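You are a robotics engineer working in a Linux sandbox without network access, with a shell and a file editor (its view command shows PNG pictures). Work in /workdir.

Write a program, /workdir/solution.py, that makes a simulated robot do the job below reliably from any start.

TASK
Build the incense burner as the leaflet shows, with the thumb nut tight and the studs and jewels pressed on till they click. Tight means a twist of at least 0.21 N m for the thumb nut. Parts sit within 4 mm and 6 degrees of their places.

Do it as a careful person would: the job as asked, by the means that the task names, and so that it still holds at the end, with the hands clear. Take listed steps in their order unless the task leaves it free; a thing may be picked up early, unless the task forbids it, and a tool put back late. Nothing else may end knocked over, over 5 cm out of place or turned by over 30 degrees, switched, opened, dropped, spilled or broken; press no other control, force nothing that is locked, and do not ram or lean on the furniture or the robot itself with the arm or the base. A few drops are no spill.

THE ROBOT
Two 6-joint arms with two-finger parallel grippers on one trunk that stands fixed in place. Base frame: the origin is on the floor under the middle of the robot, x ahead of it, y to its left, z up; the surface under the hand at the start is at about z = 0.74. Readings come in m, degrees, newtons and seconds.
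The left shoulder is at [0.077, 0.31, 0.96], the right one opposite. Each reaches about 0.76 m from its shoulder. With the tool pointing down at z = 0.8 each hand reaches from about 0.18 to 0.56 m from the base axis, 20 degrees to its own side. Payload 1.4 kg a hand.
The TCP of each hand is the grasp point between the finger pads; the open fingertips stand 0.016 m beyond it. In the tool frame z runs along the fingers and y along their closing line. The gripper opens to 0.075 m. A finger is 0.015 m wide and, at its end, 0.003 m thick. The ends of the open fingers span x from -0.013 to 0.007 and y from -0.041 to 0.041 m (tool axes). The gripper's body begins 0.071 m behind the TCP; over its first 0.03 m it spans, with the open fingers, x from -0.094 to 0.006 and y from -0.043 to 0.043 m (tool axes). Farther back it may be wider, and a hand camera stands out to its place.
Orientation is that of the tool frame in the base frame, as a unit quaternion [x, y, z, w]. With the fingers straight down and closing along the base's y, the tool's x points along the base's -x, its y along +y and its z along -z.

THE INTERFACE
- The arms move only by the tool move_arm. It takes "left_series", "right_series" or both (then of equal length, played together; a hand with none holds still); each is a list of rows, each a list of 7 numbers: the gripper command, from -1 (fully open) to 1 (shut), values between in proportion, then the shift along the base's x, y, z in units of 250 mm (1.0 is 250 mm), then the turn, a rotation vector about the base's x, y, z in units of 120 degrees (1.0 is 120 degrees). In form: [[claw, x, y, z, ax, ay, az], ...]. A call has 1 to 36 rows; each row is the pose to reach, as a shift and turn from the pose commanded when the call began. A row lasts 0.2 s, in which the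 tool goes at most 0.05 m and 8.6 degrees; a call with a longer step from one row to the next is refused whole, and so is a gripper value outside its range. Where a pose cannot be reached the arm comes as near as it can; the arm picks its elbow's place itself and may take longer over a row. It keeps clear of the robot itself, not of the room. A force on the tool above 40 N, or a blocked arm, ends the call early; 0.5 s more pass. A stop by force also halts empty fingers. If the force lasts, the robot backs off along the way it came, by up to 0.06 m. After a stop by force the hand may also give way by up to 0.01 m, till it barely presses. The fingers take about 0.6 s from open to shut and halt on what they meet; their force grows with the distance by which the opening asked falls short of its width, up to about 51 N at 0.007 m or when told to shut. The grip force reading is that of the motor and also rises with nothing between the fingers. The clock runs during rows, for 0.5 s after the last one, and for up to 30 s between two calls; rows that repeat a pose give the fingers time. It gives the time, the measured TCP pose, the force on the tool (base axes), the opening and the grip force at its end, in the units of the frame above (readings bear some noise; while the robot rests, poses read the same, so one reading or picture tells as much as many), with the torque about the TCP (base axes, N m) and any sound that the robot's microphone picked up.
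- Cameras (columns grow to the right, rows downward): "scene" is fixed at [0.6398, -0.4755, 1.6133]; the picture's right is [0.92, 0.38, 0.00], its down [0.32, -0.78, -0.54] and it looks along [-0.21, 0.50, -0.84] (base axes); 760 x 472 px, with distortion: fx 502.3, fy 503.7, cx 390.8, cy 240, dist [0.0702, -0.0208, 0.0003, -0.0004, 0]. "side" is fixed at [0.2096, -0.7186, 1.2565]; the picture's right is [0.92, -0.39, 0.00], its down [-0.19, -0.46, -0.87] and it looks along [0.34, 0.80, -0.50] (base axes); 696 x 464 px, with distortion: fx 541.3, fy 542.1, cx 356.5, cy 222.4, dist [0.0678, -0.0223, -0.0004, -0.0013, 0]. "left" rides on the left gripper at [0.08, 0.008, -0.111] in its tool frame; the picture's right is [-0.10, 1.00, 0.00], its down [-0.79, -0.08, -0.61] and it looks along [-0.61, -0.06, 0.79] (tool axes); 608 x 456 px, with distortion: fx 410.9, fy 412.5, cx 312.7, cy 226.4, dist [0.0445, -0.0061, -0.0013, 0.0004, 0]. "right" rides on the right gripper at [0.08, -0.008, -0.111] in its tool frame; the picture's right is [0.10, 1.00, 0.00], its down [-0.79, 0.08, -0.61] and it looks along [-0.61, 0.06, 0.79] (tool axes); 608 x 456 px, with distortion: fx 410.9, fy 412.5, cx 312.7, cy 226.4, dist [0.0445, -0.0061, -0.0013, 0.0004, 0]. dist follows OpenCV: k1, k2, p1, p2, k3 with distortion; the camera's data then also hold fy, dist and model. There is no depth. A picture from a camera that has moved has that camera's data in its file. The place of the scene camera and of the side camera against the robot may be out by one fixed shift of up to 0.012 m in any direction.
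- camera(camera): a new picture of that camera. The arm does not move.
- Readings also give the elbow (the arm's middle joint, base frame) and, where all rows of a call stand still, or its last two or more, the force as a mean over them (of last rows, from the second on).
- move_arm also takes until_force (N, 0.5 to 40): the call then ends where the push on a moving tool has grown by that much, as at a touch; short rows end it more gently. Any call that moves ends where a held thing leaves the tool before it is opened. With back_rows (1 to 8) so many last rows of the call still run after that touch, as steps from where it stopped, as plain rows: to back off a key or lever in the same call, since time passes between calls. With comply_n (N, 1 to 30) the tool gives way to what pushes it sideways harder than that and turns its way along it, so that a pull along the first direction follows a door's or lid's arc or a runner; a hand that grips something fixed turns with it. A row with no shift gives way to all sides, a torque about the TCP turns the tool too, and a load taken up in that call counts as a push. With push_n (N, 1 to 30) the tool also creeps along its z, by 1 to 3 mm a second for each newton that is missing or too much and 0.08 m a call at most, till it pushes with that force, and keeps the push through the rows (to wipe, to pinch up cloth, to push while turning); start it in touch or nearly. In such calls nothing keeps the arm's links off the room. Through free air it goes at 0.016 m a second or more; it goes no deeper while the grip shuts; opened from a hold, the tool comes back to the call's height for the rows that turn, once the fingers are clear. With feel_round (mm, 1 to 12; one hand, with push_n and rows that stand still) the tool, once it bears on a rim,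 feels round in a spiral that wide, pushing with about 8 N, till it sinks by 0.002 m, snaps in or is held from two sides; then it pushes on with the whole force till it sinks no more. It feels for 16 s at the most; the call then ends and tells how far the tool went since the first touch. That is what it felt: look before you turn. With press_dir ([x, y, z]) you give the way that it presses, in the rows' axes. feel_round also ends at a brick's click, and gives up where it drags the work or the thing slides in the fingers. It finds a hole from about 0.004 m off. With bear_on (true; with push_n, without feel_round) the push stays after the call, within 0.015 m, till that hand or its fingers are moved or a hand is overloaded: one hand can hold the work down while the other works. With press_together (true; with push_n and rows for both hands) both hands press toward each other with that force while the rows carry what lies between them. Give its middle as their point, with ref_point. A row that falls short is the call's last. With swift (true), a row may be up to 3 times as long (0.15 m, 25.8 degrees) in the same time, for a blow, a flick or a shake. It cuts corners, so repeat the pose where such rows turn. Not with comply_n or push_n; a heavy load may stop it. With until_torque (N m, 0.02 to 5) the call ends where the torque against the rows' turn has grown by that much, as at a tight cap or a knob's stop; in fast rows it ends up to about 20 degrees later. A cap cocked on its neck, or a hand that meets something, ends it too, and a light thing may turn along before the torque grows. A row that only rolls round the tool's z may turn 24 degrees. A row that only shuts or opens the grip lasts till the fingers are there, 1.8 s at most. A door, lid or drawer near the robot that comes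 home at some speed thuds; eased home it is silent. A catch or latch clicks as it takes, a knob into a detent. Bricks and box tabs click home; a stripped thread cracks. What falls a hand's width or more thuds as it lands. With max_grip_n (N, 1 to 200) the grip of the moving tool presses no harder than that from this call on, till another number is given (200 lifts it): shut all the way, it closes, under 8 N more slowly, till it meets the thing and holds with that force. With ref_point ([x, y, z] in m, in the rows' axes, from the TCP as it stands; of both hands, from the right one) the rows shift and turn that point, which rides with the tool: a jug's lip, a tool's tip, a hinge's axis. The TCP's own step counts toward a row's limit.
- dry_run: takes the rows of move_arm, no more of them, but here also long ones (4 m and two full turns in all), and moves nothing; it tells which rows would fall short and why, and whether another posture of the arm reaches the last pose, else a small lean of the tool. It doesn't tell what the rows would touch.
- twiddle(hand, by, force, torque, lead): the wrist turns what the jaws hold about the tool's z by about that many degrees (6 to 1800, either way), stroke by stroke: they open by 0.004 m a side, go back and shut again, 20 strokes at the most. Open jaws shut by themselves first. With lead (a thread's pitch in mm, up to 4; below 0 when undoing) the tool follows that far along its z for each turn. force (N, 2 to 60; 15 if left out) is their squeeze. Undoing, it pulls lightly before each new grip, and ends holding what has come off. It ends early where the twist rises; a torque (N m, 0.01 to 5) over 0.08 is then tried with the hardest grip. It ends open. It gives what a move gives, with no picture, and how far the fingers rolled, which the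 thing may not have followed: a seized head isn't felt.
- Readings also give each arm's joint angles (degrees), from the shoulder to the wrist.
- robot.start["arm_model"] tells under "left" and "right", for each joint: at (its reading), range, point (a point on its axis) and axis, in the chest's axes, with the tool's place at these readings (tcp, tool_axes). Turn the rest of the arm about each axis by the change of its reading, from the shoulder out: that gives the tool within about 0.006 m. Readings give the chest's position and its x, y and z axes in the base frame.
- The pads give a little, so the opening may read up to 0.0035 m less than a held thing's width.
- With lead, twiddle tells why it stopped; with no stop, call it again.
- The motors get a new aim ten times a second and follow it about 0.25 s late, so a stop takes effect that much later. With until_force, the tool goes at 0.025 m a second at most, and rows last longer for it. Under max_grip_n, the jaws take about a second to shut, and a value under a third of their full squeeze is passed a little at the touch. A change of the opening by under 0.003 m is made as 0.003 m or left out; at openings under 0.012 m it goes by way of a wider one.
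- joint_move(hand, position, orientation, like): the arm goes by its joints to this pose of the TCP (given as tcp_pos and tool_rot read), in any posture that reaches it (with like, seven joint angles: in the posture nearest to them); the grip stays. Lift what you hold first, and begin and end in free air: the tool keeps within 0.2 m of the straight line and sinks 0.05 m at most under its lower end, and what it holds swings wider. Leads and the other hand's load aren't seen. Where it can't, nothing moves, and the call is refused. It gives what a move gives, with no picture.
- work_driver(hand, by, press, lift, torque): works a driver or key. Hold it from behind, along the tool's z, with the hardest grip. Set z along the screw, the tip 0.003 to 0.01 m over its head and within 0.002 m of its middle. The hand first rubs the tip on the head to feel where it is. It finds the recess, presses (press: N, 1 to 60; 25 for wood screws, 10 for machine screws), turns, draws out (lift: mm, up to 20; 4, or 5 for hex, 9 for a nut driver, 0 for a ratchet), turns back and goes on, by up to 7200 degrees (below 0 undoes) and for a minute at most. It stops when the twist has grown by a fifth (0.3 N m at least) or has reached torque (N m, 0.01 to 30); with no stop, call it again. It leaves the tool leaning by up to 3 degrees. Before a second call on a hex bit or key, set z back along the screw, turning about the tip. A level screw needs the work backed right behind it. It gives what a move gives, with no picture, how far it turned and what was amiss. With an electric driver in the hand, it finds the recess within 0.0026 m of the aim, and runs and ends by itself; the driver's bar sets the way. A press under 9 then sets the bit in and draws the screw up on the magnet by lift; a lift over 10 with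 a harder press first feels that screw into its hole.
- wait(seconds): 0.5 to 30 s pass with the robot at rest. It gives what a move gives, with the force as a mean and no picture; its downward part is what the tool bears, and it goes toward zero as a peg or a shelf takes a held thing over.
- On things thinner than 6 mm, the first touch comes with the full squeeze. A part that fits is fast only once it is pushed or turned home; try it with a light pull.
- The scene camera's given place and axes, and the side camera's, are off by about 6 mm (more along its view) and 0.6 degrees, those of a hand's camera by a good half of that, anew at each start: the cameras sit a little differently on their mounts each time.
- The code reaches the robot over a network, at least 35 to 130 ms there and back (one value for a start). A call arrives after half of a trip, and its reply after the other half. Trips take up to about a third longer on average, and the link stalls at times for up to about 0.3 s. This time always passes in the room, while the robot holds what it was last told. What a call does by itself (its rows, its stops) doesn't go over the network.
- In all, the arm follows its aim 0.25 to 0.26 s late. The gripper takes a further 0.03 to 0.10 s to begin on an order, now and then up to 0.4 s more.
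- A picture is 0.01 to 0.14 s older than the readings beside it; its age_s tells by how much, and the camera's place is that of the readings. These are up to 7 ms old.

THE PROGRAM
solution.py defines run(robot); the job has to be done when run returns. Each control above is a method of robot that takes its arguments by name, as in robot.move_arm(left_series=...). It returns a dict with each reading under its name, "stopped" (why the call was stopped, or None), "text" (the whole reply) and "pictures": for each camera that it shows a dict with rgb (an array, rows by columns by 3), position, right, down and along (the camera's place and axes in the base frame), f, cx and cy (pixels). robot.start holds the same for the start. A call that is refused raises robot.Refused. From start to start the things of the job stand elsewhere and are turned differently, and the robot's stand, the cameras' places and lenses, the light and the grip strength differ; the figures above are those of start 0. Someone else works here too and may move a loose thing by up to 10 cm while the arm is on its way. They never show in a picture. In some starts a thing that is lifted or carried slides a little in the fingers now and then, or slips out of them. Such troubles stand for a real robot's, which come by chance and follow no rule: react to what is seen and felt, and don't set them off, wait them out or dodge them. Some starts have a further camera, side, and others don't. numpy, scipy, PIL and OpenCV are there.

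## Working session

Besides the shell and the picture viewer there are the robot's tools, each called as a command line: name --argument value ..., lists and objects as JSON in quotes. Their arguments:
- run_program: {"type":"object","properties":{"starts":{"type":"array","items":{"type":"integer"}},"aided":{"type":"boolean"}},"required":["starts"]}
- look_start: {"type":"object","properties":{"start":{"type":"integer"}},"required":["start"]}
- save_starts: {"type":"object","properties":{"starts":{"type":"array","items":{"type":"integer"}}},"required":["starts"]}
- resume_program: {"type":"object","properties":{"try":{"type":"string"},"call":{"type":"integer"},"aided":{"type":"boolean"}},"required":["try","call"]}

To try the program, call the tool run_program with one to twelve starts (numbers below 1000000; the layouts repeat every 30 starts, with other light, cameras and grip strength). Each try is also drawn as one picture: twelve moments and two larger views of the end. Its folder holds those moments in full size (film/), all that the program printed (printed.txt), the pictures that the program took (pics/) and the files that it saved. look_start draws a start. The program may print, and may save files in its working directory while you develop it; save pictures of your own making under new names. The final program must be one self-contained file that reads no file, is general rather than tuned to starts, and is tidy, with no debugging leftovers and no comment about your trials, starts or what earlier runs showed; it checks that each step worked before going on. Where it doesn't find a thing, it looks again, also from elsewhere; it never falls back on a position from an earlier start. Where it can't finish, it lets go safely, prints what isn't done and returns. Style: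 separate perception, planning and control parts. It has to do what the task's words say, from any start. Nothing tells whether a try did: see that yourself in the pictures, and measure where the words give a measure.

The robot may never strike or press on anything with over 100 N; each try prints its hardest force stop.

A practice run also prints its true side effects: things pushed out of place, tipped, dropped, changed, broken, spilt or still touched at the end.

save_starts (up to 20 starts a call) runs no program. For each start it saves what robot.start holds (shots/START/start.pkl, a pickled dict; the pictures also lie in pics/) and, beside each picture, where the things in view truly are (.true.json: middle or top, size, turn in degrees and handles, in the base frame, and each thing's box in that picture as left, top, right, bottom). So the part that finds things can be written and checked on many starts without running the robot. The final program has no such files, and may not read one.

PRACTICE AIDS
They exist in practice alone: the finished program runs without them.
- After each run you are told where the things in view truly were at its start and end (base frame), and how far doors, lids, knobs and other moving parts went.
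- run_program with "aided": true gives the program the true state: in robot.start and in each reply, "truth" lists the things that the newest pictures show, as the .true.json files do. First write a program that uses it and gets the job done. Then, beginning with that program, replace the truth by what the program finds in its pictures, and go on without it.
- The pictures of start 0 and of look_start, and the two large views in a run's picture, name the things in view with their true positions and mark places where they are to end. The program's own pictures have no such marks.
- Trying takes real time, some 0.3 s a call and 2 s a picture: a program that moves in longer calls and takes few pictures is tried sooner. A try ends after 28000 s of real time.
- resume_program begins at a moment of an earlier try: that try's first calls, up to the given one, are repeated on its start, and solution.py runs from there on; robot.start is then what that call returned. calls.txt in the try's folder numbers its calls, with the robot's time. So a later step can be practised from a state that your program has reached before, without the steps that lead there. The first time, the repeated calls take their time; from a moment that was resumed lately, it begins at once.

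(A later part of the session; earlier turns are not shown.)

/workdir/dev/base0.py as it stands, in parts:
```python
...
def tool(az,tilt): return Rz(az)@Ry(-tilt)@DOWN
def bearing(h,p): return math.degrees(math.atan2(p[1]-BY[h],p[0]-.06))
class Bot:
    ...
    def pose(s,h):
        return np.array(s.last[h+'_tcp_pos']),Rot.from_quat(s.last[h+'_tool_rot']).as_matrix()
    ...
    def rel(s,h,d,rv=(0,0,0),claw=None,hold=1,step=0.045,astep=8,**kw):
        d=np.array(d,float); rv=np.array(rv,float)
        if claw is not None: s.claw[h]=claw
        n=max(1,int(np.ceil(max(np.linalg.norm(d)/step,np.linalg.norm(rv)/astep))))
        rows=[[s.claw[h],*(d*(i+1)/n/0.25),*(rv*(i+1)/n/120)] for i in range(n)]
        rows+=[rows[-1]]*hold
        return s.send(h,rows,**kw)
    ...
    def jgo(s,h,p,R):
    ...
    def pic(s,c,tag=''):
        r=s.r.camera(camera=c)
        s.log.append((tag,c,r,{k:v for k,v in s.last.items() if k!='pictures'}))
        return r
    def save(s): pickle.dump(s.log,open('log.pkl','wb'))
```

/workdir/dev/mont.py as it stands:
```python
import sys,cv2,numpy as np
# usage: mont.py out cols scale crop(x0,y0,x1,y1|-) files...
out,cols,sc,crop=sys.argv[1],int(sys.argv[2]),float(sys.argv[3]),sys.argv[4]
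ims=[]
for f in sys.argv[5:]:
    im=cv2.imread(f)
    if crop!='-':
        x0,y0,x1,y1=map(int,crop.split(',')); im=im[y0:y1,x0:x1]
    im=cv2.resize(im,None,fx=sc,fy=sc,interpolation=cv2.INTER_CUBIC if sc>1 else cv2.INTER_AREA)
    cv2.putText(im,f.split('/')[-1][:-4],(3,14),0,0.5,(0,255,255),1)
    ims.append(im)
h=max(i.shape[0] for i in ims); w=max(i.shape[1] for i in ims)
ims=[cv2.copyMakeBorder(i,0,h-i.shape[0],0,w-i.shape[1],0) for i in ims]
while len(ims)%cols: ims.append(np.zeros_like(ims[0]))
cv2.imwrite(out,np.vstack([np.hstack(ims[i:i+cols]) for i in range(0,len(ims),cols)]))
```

View /workdir/dev/v.png

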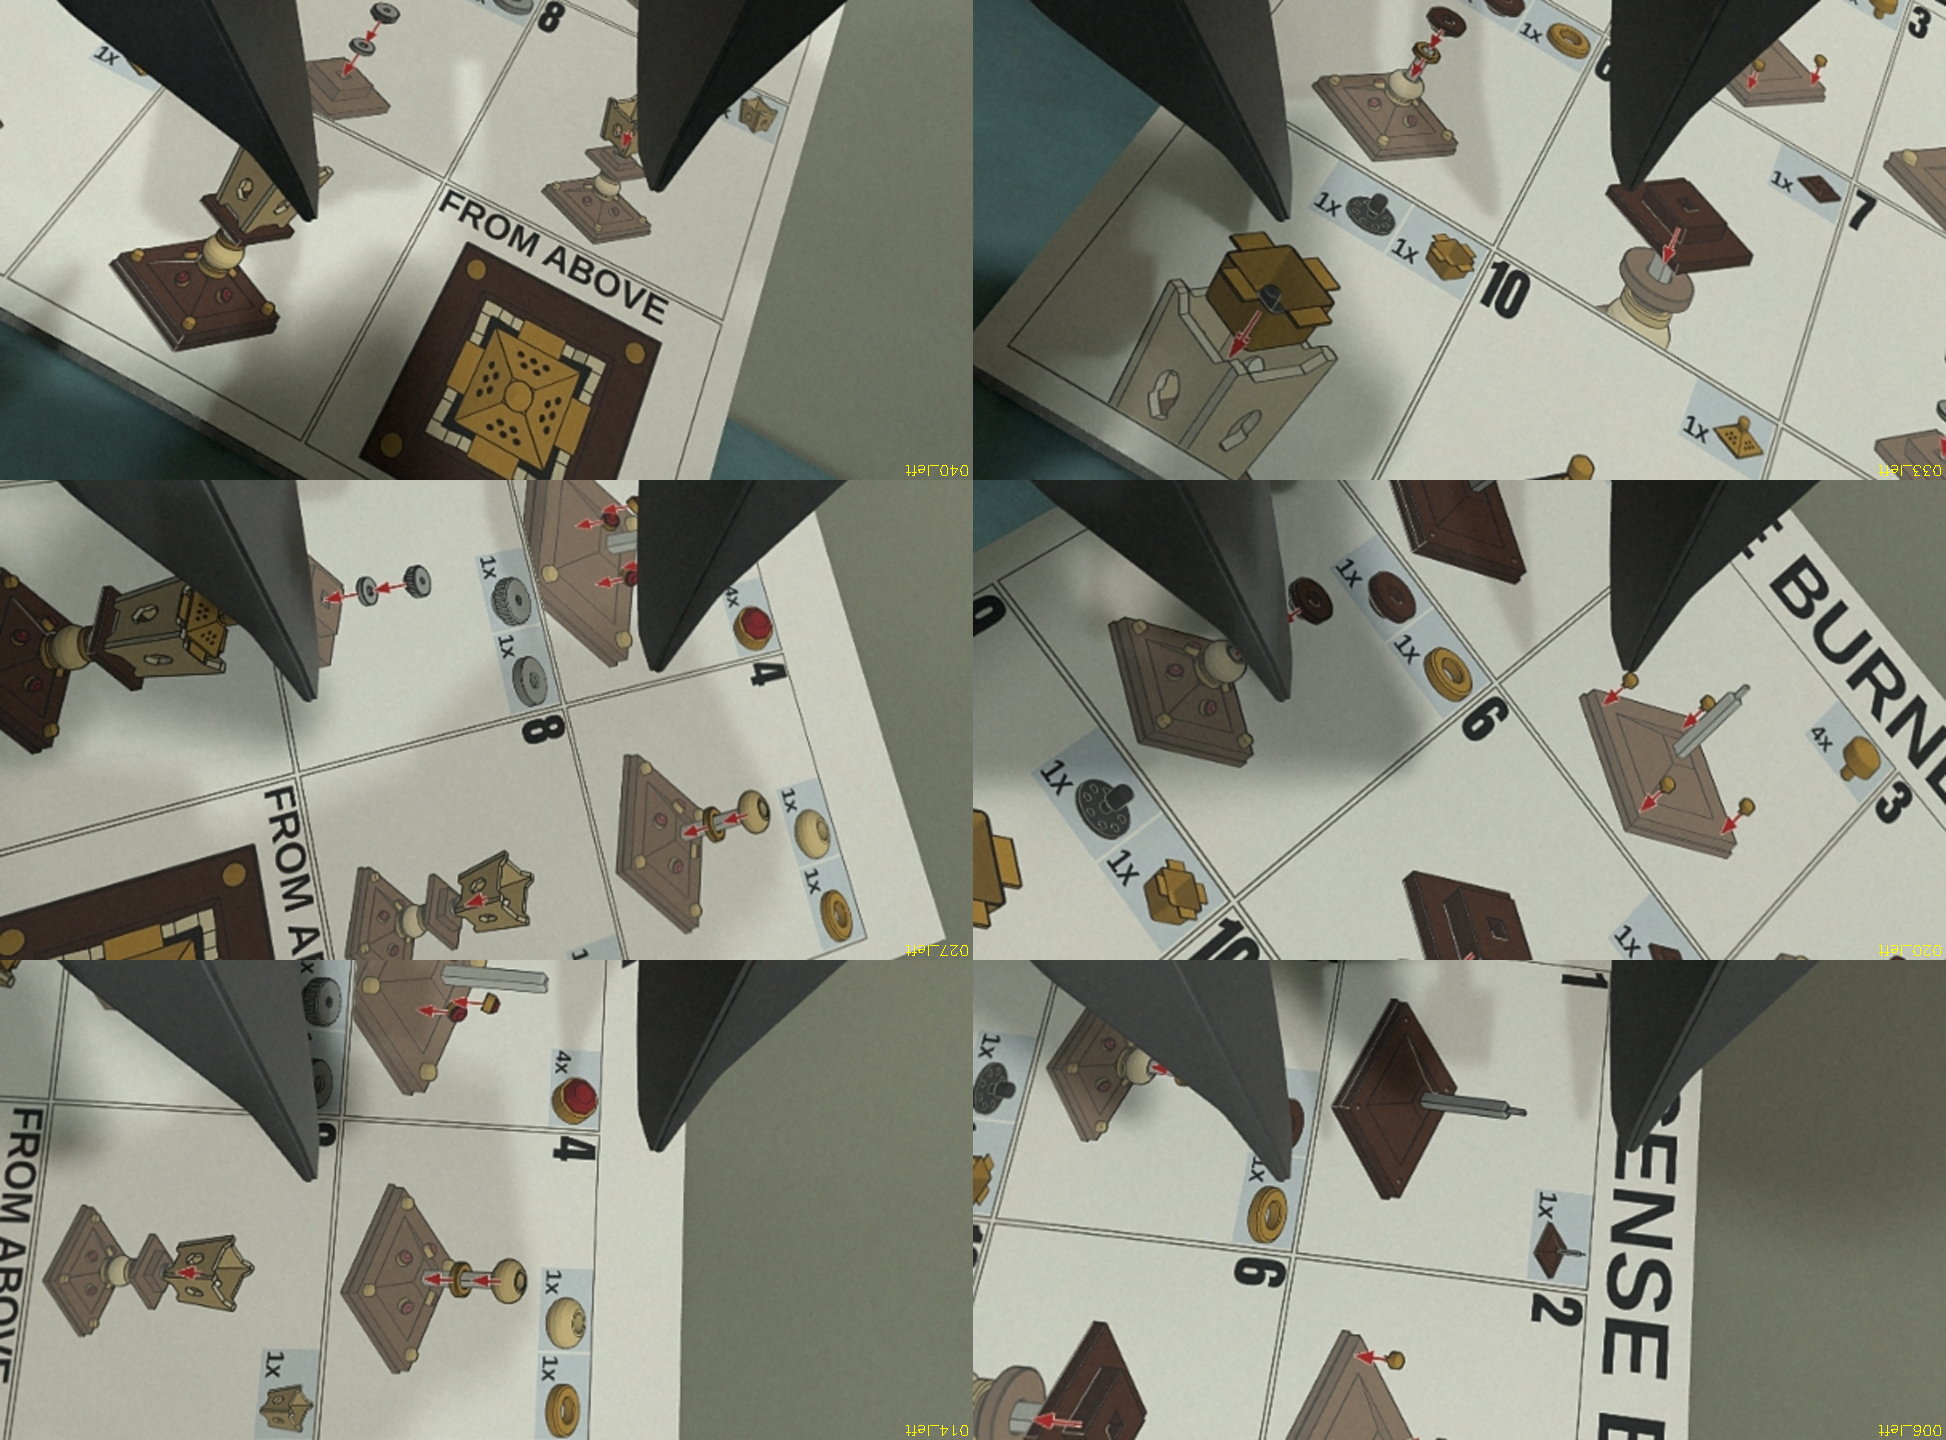

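View /workdir/dev/v2.png

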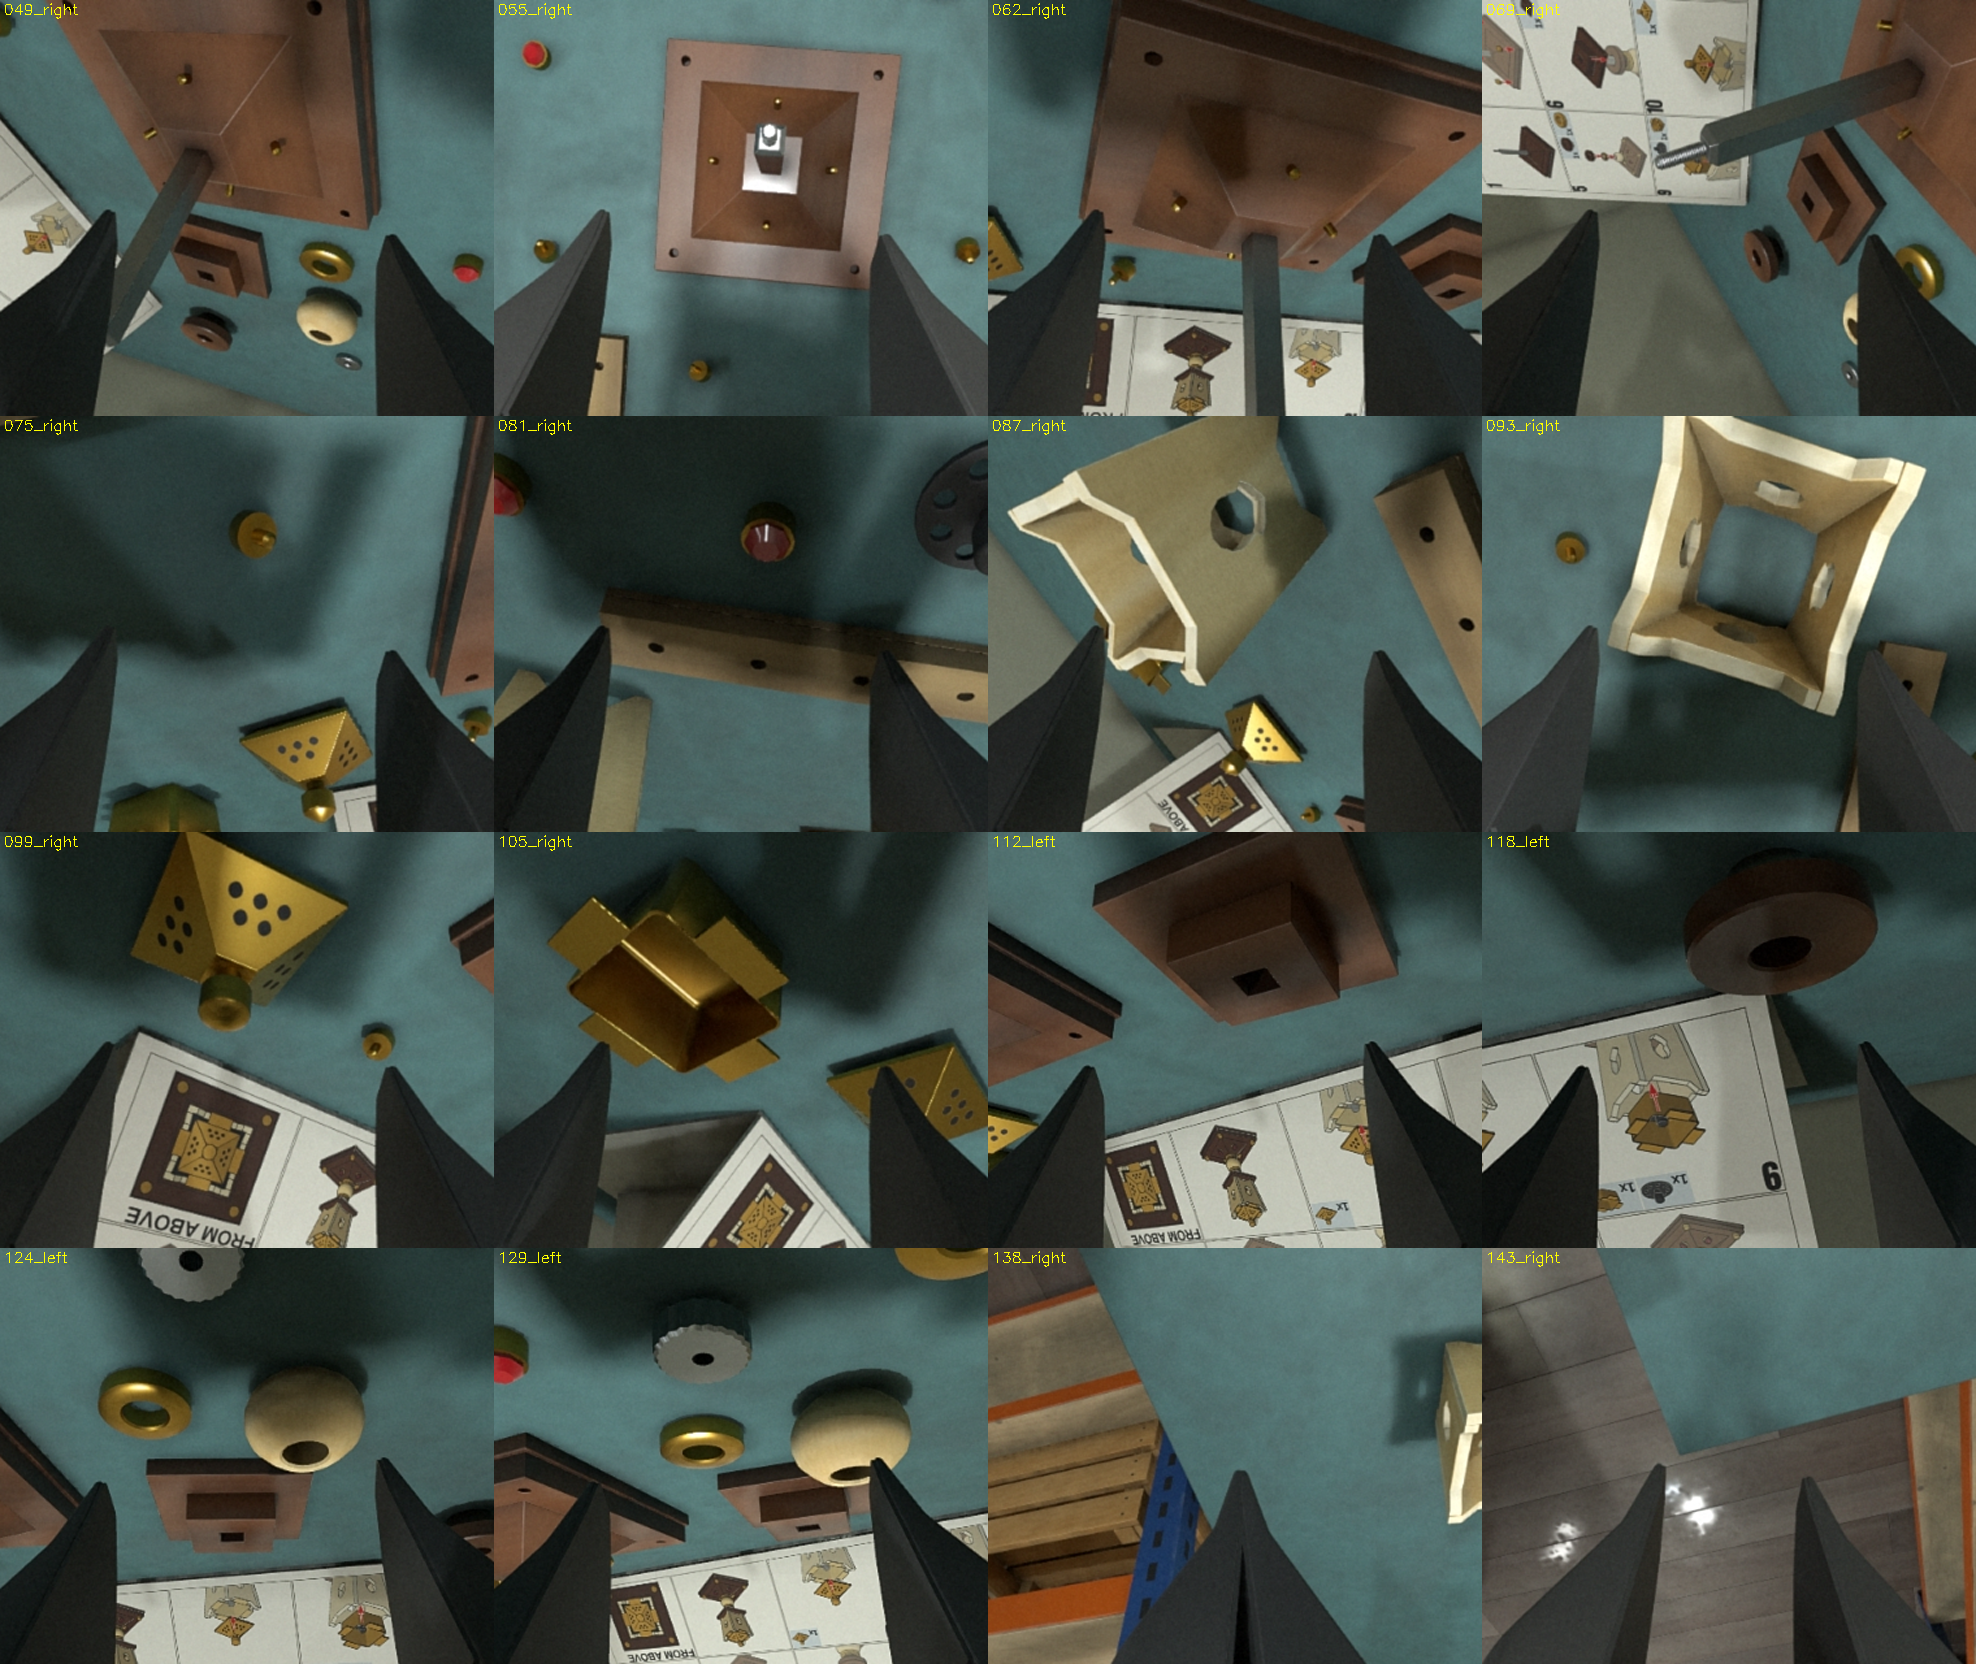

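```bash
cd /workdir/runs/004_start0/pics; python3 /workdir/dev/mont.py /workdir/dev/v.png 2 1 - 134_side.png 137_side.png 140_side.png 142_side.png; ls ../film; python3 -c "
import cv2;print(cv2.imread('../film.png').shape)"
```

```text
00_0s.png
01_16s.png
02_34s.png
03_48s.png
04_67s.png
05_79s.png
06_98s.png
07_109s.png
08_131s.png
09_149s.png
10_177s.png
11_196s.png
(1000, 1280, 3)
```

View /workdir/dev/v.png

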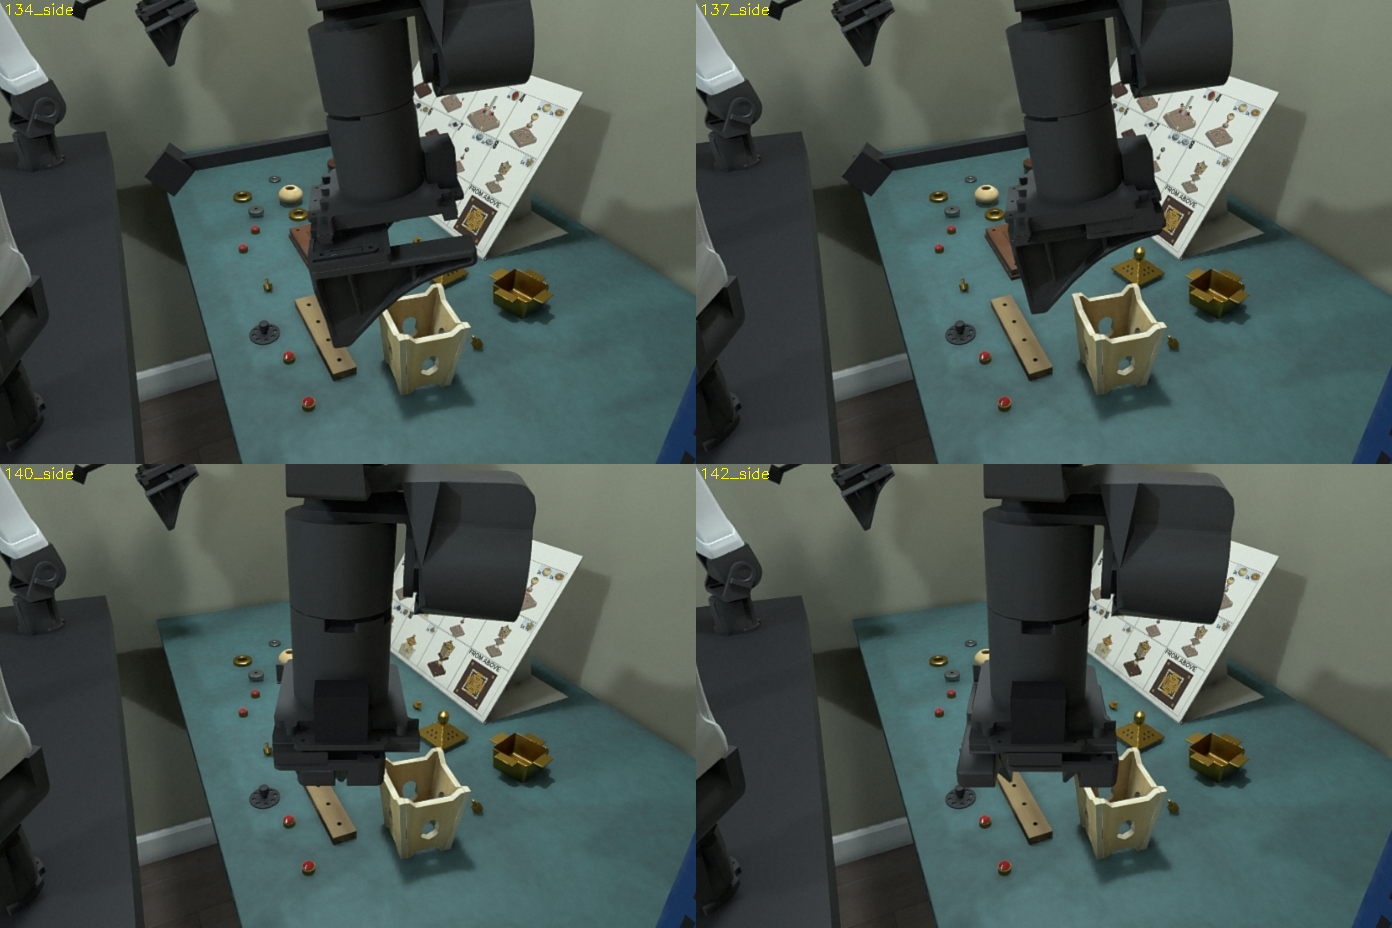

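```bash
cd /workdir; cat > dev/grid.py <<'E'
import sys,cv2,numpy as np
# grid.py out cols scale file:x0,y0,x1,y1 ...   (zoom with pixel ticks, gamma-lifted)
out,cols,sc=sys.argv[1],int(sys.argv[2]),float(sys.argv[3])
ims=[]
for a in sys.argv[4:]:
    f,c=a.split(':');x0,y0,x1,y1=map(int,c.split(','))
    im=cv2.imread(f)[y0:y1,x0:x1]
    im=(255*(im/255.)**0.6).astype(np.uint8)
    im=cv2.resize(im,None,fx=sc,fy=sc,interpolation=cv2.INTER_CUBIC)
    st=20 if sc<5 else 10
    for x in range((x0//st+1)*st,x1,st):
        X=int((x-x0+.5)*sc);cv2.putText(im,str(x),(X-12,12),0,0.4,(0,255,255),1)
        for y in range((y0//st+1)*st,y1,st): cv2.circle(im,(X,int((y-y0+.5)*sc)),1,(0,255,255),-1)
    for y in range((y0//st+1)*st,y1,st): cv2.putText(im,str(y),(0,int((y-y0+.5)*sc)+4),0,0.4,(0,255,255),1)
    ims.append(im)
h=max(i.shape[0] for i in ims); w=max(i.shape[1] for i in ims)
ims=[cv2.copyMakeBorder(i,0,h-i.shape[0],0,w-i.shape[1],0) for i in ims]
while len(ims)%cols: ims.append(np.zeros_like(ims[0]))
cv2.imwrite(out,np.vstack([np.hstack(ims[i:i+cols]) for i in range(0,len(ims),cols)]))
E
P=runs/004_start0/pics; python3 dev/grid.py dev/v.png 2 2.8 $P/049_right.png:150,0,450,200 $P/055_right.png:200,20,500,230 $P/062_right.png:180,0,480,220 $P/069_right.png:240,0,540,200
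```

```text
(no output)
```

View /workdir/dev/v.png

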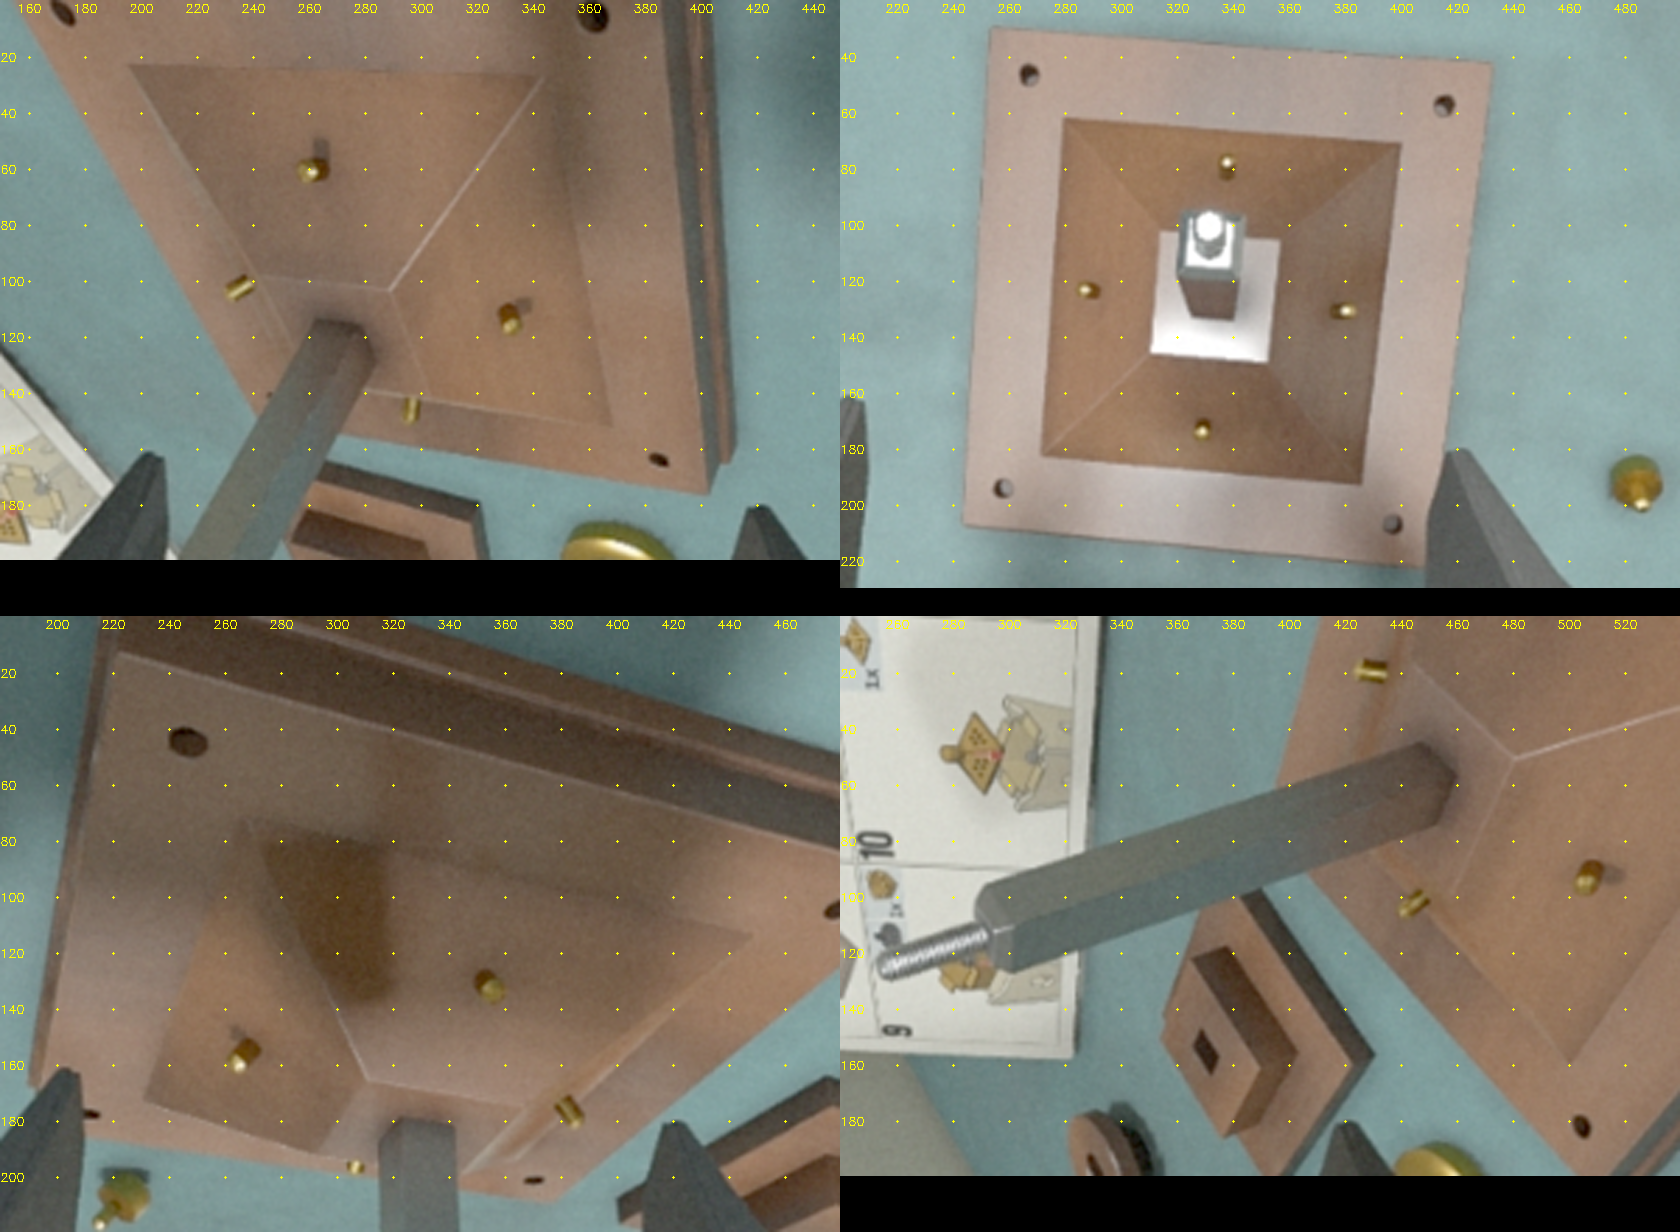

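```bash
cd /workdir; cat > dev/ba0.py <<'E'
exec(open('dev/base0.py').read())
from scipy.optimize import least_squares
import cv2
log=pickle.load(open('runs/004_start0/log.pkl','rb'))
V={t:(r['pictures'][c],l) for t,c,r,l in log}
def proj(p,P,d):
    R=Rot.from_rotvec(d[3:]).as_matrix()@np.array([p['right'],p['down'],p['along']]).T
    X=(P-p['position']-d[:3])@R
    K=np.array([[p['f'],0,p['cx']],[0,p['fy'],p['cy']],[0,0,1]])
    return cv2.projectPoints(X.reshape(-1,1,3),np.zeros(3),np.zeros(3),K,p['dist'])[0][:,0]
lab={'foot':((150,0,0,0),dict(pb=[(130,64),(544,74),(612,427)],pt=[(389,290),(431,397)],h=[(595,17),(63,12),(659,459)],tp=[(708,494)],lp=[(731,463)],pin=[(309,171),(511,325),(229,293),(411,420)],pinb=[(250,281),(412,398)])),
'foottop':((200,20,840,0),dict(tp=[(992,29),(1491,63),(964,525)],h=[(1029,74),(1444,105),(1003,488),(1393,524)],pb=[(1064,118),(1402,143),(1041,455),(1362,485)],pt=[(1160,232),(1280,240),(1151,353),(1268,362)],pin=[(1227,160),(1085,290),(1348,311),(1202,432)],tip=[(1209,226)])),
'footc':((180,0,0,616),dict(tp=[(118,652),(557,1200)],lp=[(28,1085)],h=[(188,742),(91,1114),(534,1180),(838,909)],pb=[(243,817),(755,936),(143,1099)],pt=[(369,1080),(325,1153),(459,1177),(527,1105)],pin=[(492,990),(239,1064),(576,1121)],pinb=[(486,980),(249,1048),(562,1101)])),
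'rod':((240,0,840,616),dict(pt=[(1515,760),(1408,659),(1455,897)],pb=[(1571,1061)],h=[(1582,1127)],pin=[(1587,883),(1357,669),(1403,910)],pinb=[(1385,673),(1593,869),(1425,896)],tip=[(884,966)],sq=[(990,930)],rb=[(1455,776)],rt=[(1012,925)]))}
names='tp tz h pb pt ptz pr pz qr qz lz sq rw rtz'.split()
g0=np.array([70,16,59,47,16,38,35,33,31,27,6,145,6.5,143])/1000
def pts(k,g):
    g=dict(zip(names,g));C=np.array([[1,1],[1,-1],[-1,-1],[-1,1]]);A=np.array([[1,0],[0,-1],[-1,0],[0,1]])
    a,z={'tp':(C*g['tp'],g['tz']),'h':(C*g['h'],g['tz']),'pb':(C*g['pb'],g['tz']),'pt':(C*g['pt'],g['ptz']),'pin':(A*g['pr'],g['pz']),'pinb':(A*g['qr'],g['qz']),'lp':(C*.072,g['lz']),'tip':(C*0,.164),'sq':(C*0,g['sq']),'rb':(C*g['rw'],g['ptz']),'rt':(C*g['rw'],g['rtz'])}[k]
    return np.c_[a,np.full(4,z)]+[.5,.018,.74]
def res(x,w):
    g=x[:len(g0)];out=[(g-g0)*w]
    for i,(t,(o,L)) in enumerate(lab.items()):
        d=x[len(g0)+6*i:][:6]; out.append(d*[50,50,50,5,5,5])
        for k,l in L.items():
            uv=proj(V[t][0],pts(k,g),d)
            for q in l:
                q=(np.array(q)-o[2:]+.5)/2.8-.5+o[:2]
                e=uv-q;out.append(e[np.argmin((e**2).sum(1))])
    return np.concatenate(out)
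x=np.r_[g0,np.zeros(24)]
for w in [1e4,100]:
    s=least_squares(res,x,args=(w,),loss='soft_l1');x=s.x
print(np.sqrt((s.fun**2).mean()),np.abs(s.fun).max());print(dict(zip(names,np.round(x[:14]*1000,1).tolist())))
for i,t in enumerate(lab):
    d=x[14+6*i:][:6];p,l=V[t];R=Rot.from_quat(l['right_tool_rot']).as_matrix()
    tcp=np.array(l['right_tcp_pos'])
    print(t,'cam',d[:3]*1000,'rot',np.degrees(d[3:]),'tool',np.degrees(R.T@d[3:]),'tcp',1000*(p['position']+d[:3]+Rot.from_rotvec(d[3:]).apply(tcp-p['position'])-tcp),l['right_joint angles'])
E
python3 dev/ba0.py
```

```text
0.4890031937035049 3.143708526735736
{'tp': 69.6, 'tz': 20.1, 'h': 58.0, 'pb': 47.3, 'pt': 15.9, 'ptz': 44.2, 'pr': 36.4, 'pz': 35.6, 'qr': 33.7, 'qz': 31.3, 'lz': 7.2, 'sq': 143.5, 'rw': 4.8, 'rtz': 141.8}
foot cam [-2.1877 -1.0483  5.2198] rot [-1.5212 -0.0188 -0.5019] tool [ 0.484   1.506  -0.2534] tcp [-1.1859 -3.0582  2.2585] [38.8, 20.5, 0.0, 110.8, 14.1, 89.3, -35.5]
foottop cam [ 0.2865  4.1327 -2.029 ] rot [-2.4466 -0.1646 -0.3566] tool [-0.4423 -2.3957  0.4527] tcp [ 0.5926 -1.644  -1.4632] [18.3, 49.1, 0.0, 48.8, 77.4, 58.2, 110.7]
footc cam [-2.4462  0.9366  1.6359] rot [-1.4061 -0.6204 -0.6756] tool [ 1.6441 -0.278  -0.1945] tcp [-1.32   -1.7831  1.7894] [37.9, 32.6, 0.0, 99.2, 18.6, 96.7, 21.9]
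rod cam [-3.2626 -0.1627  3.9048] rot [-1.606   0.4423 -1.0271] tool [-0.6777  1.707  -0.6759] tcp [-1.4932 -2.3856  0.1808] [50.6, 17.7, 0.0, 131.0, -29.9, 112.5, -63.5]
```

```bash
cd /workdir
cat > dev/e3.py <<'E'
def run(robot):
    import sys
    sys.stdout=open('out.txt','w',buffering=1)
    b=Bot(robot);h='right'
    p=np.array([.40,-.06,.84]);R=tool(bearing(h,p),5)
    b.jgo(h,p,R)
    def show(t):
        q,Q=b.pose(h);print(t,b.last['t'],np.round((q-p)*1000,1),np.round(Rot.from_matrix(Q@R.T).as_rotvec(degrees=True),1),b.last[h+'_force'],b.last[h+'_finger_gap'],b.last['stopped'] or '')
    for i in range(3): b.last=robot.wait(seconds=.5);show('wait')
    for i in range(3): b.rel(h,[0,0,0]);show('zero')
    for ax in (2,0,1):
        c=0
        for s in [1,1,1,1,-1,-1,-1,-1,.3,.3,.3,-.3,-.3,-.3]:
            d=np.zeros(3);d[ax]=s/1000;c+=s
            b.rel(h,d,hold=0);show('ax%d %.1f'%(ax,c))
    for i in range(3):
        b.rel(h,[0,0,.03],step=.01);show('up');b.rel(h,[0,0,-.03],step=.01);show('dn')
    b.rel(h,[0,0,-.07],claw=1);show('dn70');b.pic(h)
    for i in range(12):
        b.rel(h,[0,0,-.003],hold=2);show('dn%d'%(73+3*i))
    b.pic(h);b.pic('side')
    for i in range(3): b.last=robot.wait(seconds=1);show('wait')
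    b.rel(h,[0,0,0]);show('zero')
    b.rel(h,[0,0,.04]);show('up40')
    b.rel(h,[0,0,-.04],step=.004,until_force=3);show('touch3');print(b.last['text'][:300])
    b.rel(h,[0,0,.02]);show('up20')
    b.rel(h,[0,0,-.04],step=.004,until_force=6);show('touch6')
    b.rel(h,[0,0,0],hold=10,push_n=25);show('push25');print(b.last['text'][:300]);b.pic(h)
    b.rel(h,[0,0,.02]);show('up20')
    for c in [-1,-.5,0,.3,.5,.7,.8,.9]:
        b.rel(h,[0,0,0],claw=c,hold=0);show('claw %.1f'%c)
    b.save()
E
cat dev/base0.py dev/e3.py > solution.py
```

```text
(no output)
```

run_program --starts '[0]' --aided true

```text
start 0: the program ran to its end; ended at 86 s after 90 calls; force stops 0; side effects: none; picture: runs/005_start0/film.png
truly, at the start (base frame, m): burner foot middle [0.5, 0.018, 0.822], turned -90.0 degrees; brass band middle [0.386, 0.267, 0.745], turned -54.0 degrees; turned bead middle [0.473, 0.218, 0.756], turned 84.0 degrees; brass band middle [0.468, 0.153, 0.745], turned -20.0 degrees; flared neck middle [0.617, 0.318, 0.752], turned -56.0 degrees; square capital middle [0.562, 0.174, 0.753], turned -98.0 degrees; thick washer middle [0.47, 0.327, 0.743], turned -98.0 degrees; burner body middle [0.483, -0.287, 0.79], turned 172.0 degrees; brass liner middle [0.687, -0.225, 0.758], turned -71.0 degrees; iron grate middle [0.323, -0.145, 0.75], turned -74.0 degrees; pierced lid middle [0.621, -0.117, 0.766], turned 13.0 degrees; thumb nut middle [0.395, 0.191, 0.747], turned -48.0 degrees; brass corner stud middle [0.463, -0.119, 0.749], turned -60.0 degrees; red jewel middle [0.344, 0.075, 0.746], turned 11.0 degrees; brass corner stud middle [0.629, -0.023, 0.749], turned 75.0 degrees; red jewel middle [0.339, -0.205, 0.746],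 turned -173.0 degrees
truly, at the end (base frame, m): burner foot middle [0.502, 0.019, 0.822], turned -90.0 degrees; brass band middle [0.386, 0.267, 0.745], turned -54.0 degrees; turned bead middle [0.473, 0.218, 0.756], turned 84.0 degrees; brass band middle [0.468, 0.153, 0.745], turned -20.0 degrees; flared neck middle [0.617, 0.318, 0.752], turned -56.0 degrees; square capital middle [0.562, 0.174, 0.753], turned -98.0 degrees; thick washer middle [0.47, 0.327, 0.743], turned -98.0 degrees; burner body middle [0.483, -0.287, 0.79], turned 172.0 degrees; brass liner middle [0.687, -0.225, 0.758], turned -71.0 degrees; iron grate middle [0.323, -0.145, 0.75], turned -74.0 degrees; pierced lid middle [0.621, -0.117, 0.766], turned 13.0 degrees; thumb nut middle [0.395, 0.191, 0.747], turned -48.0 degrees; brass corner stud middle [0.463, -0.119, 0.749], turned -60.0 degrees; red jewel middle [0.344, 0.075, 0.746], turned 11.0 degrees; brass corner stud middle [0.629, -0.023, 0.749], turned 75.0 degrees; red jewel middle [0.339, -0.205, 0.746], turned -173.0 degrees
```

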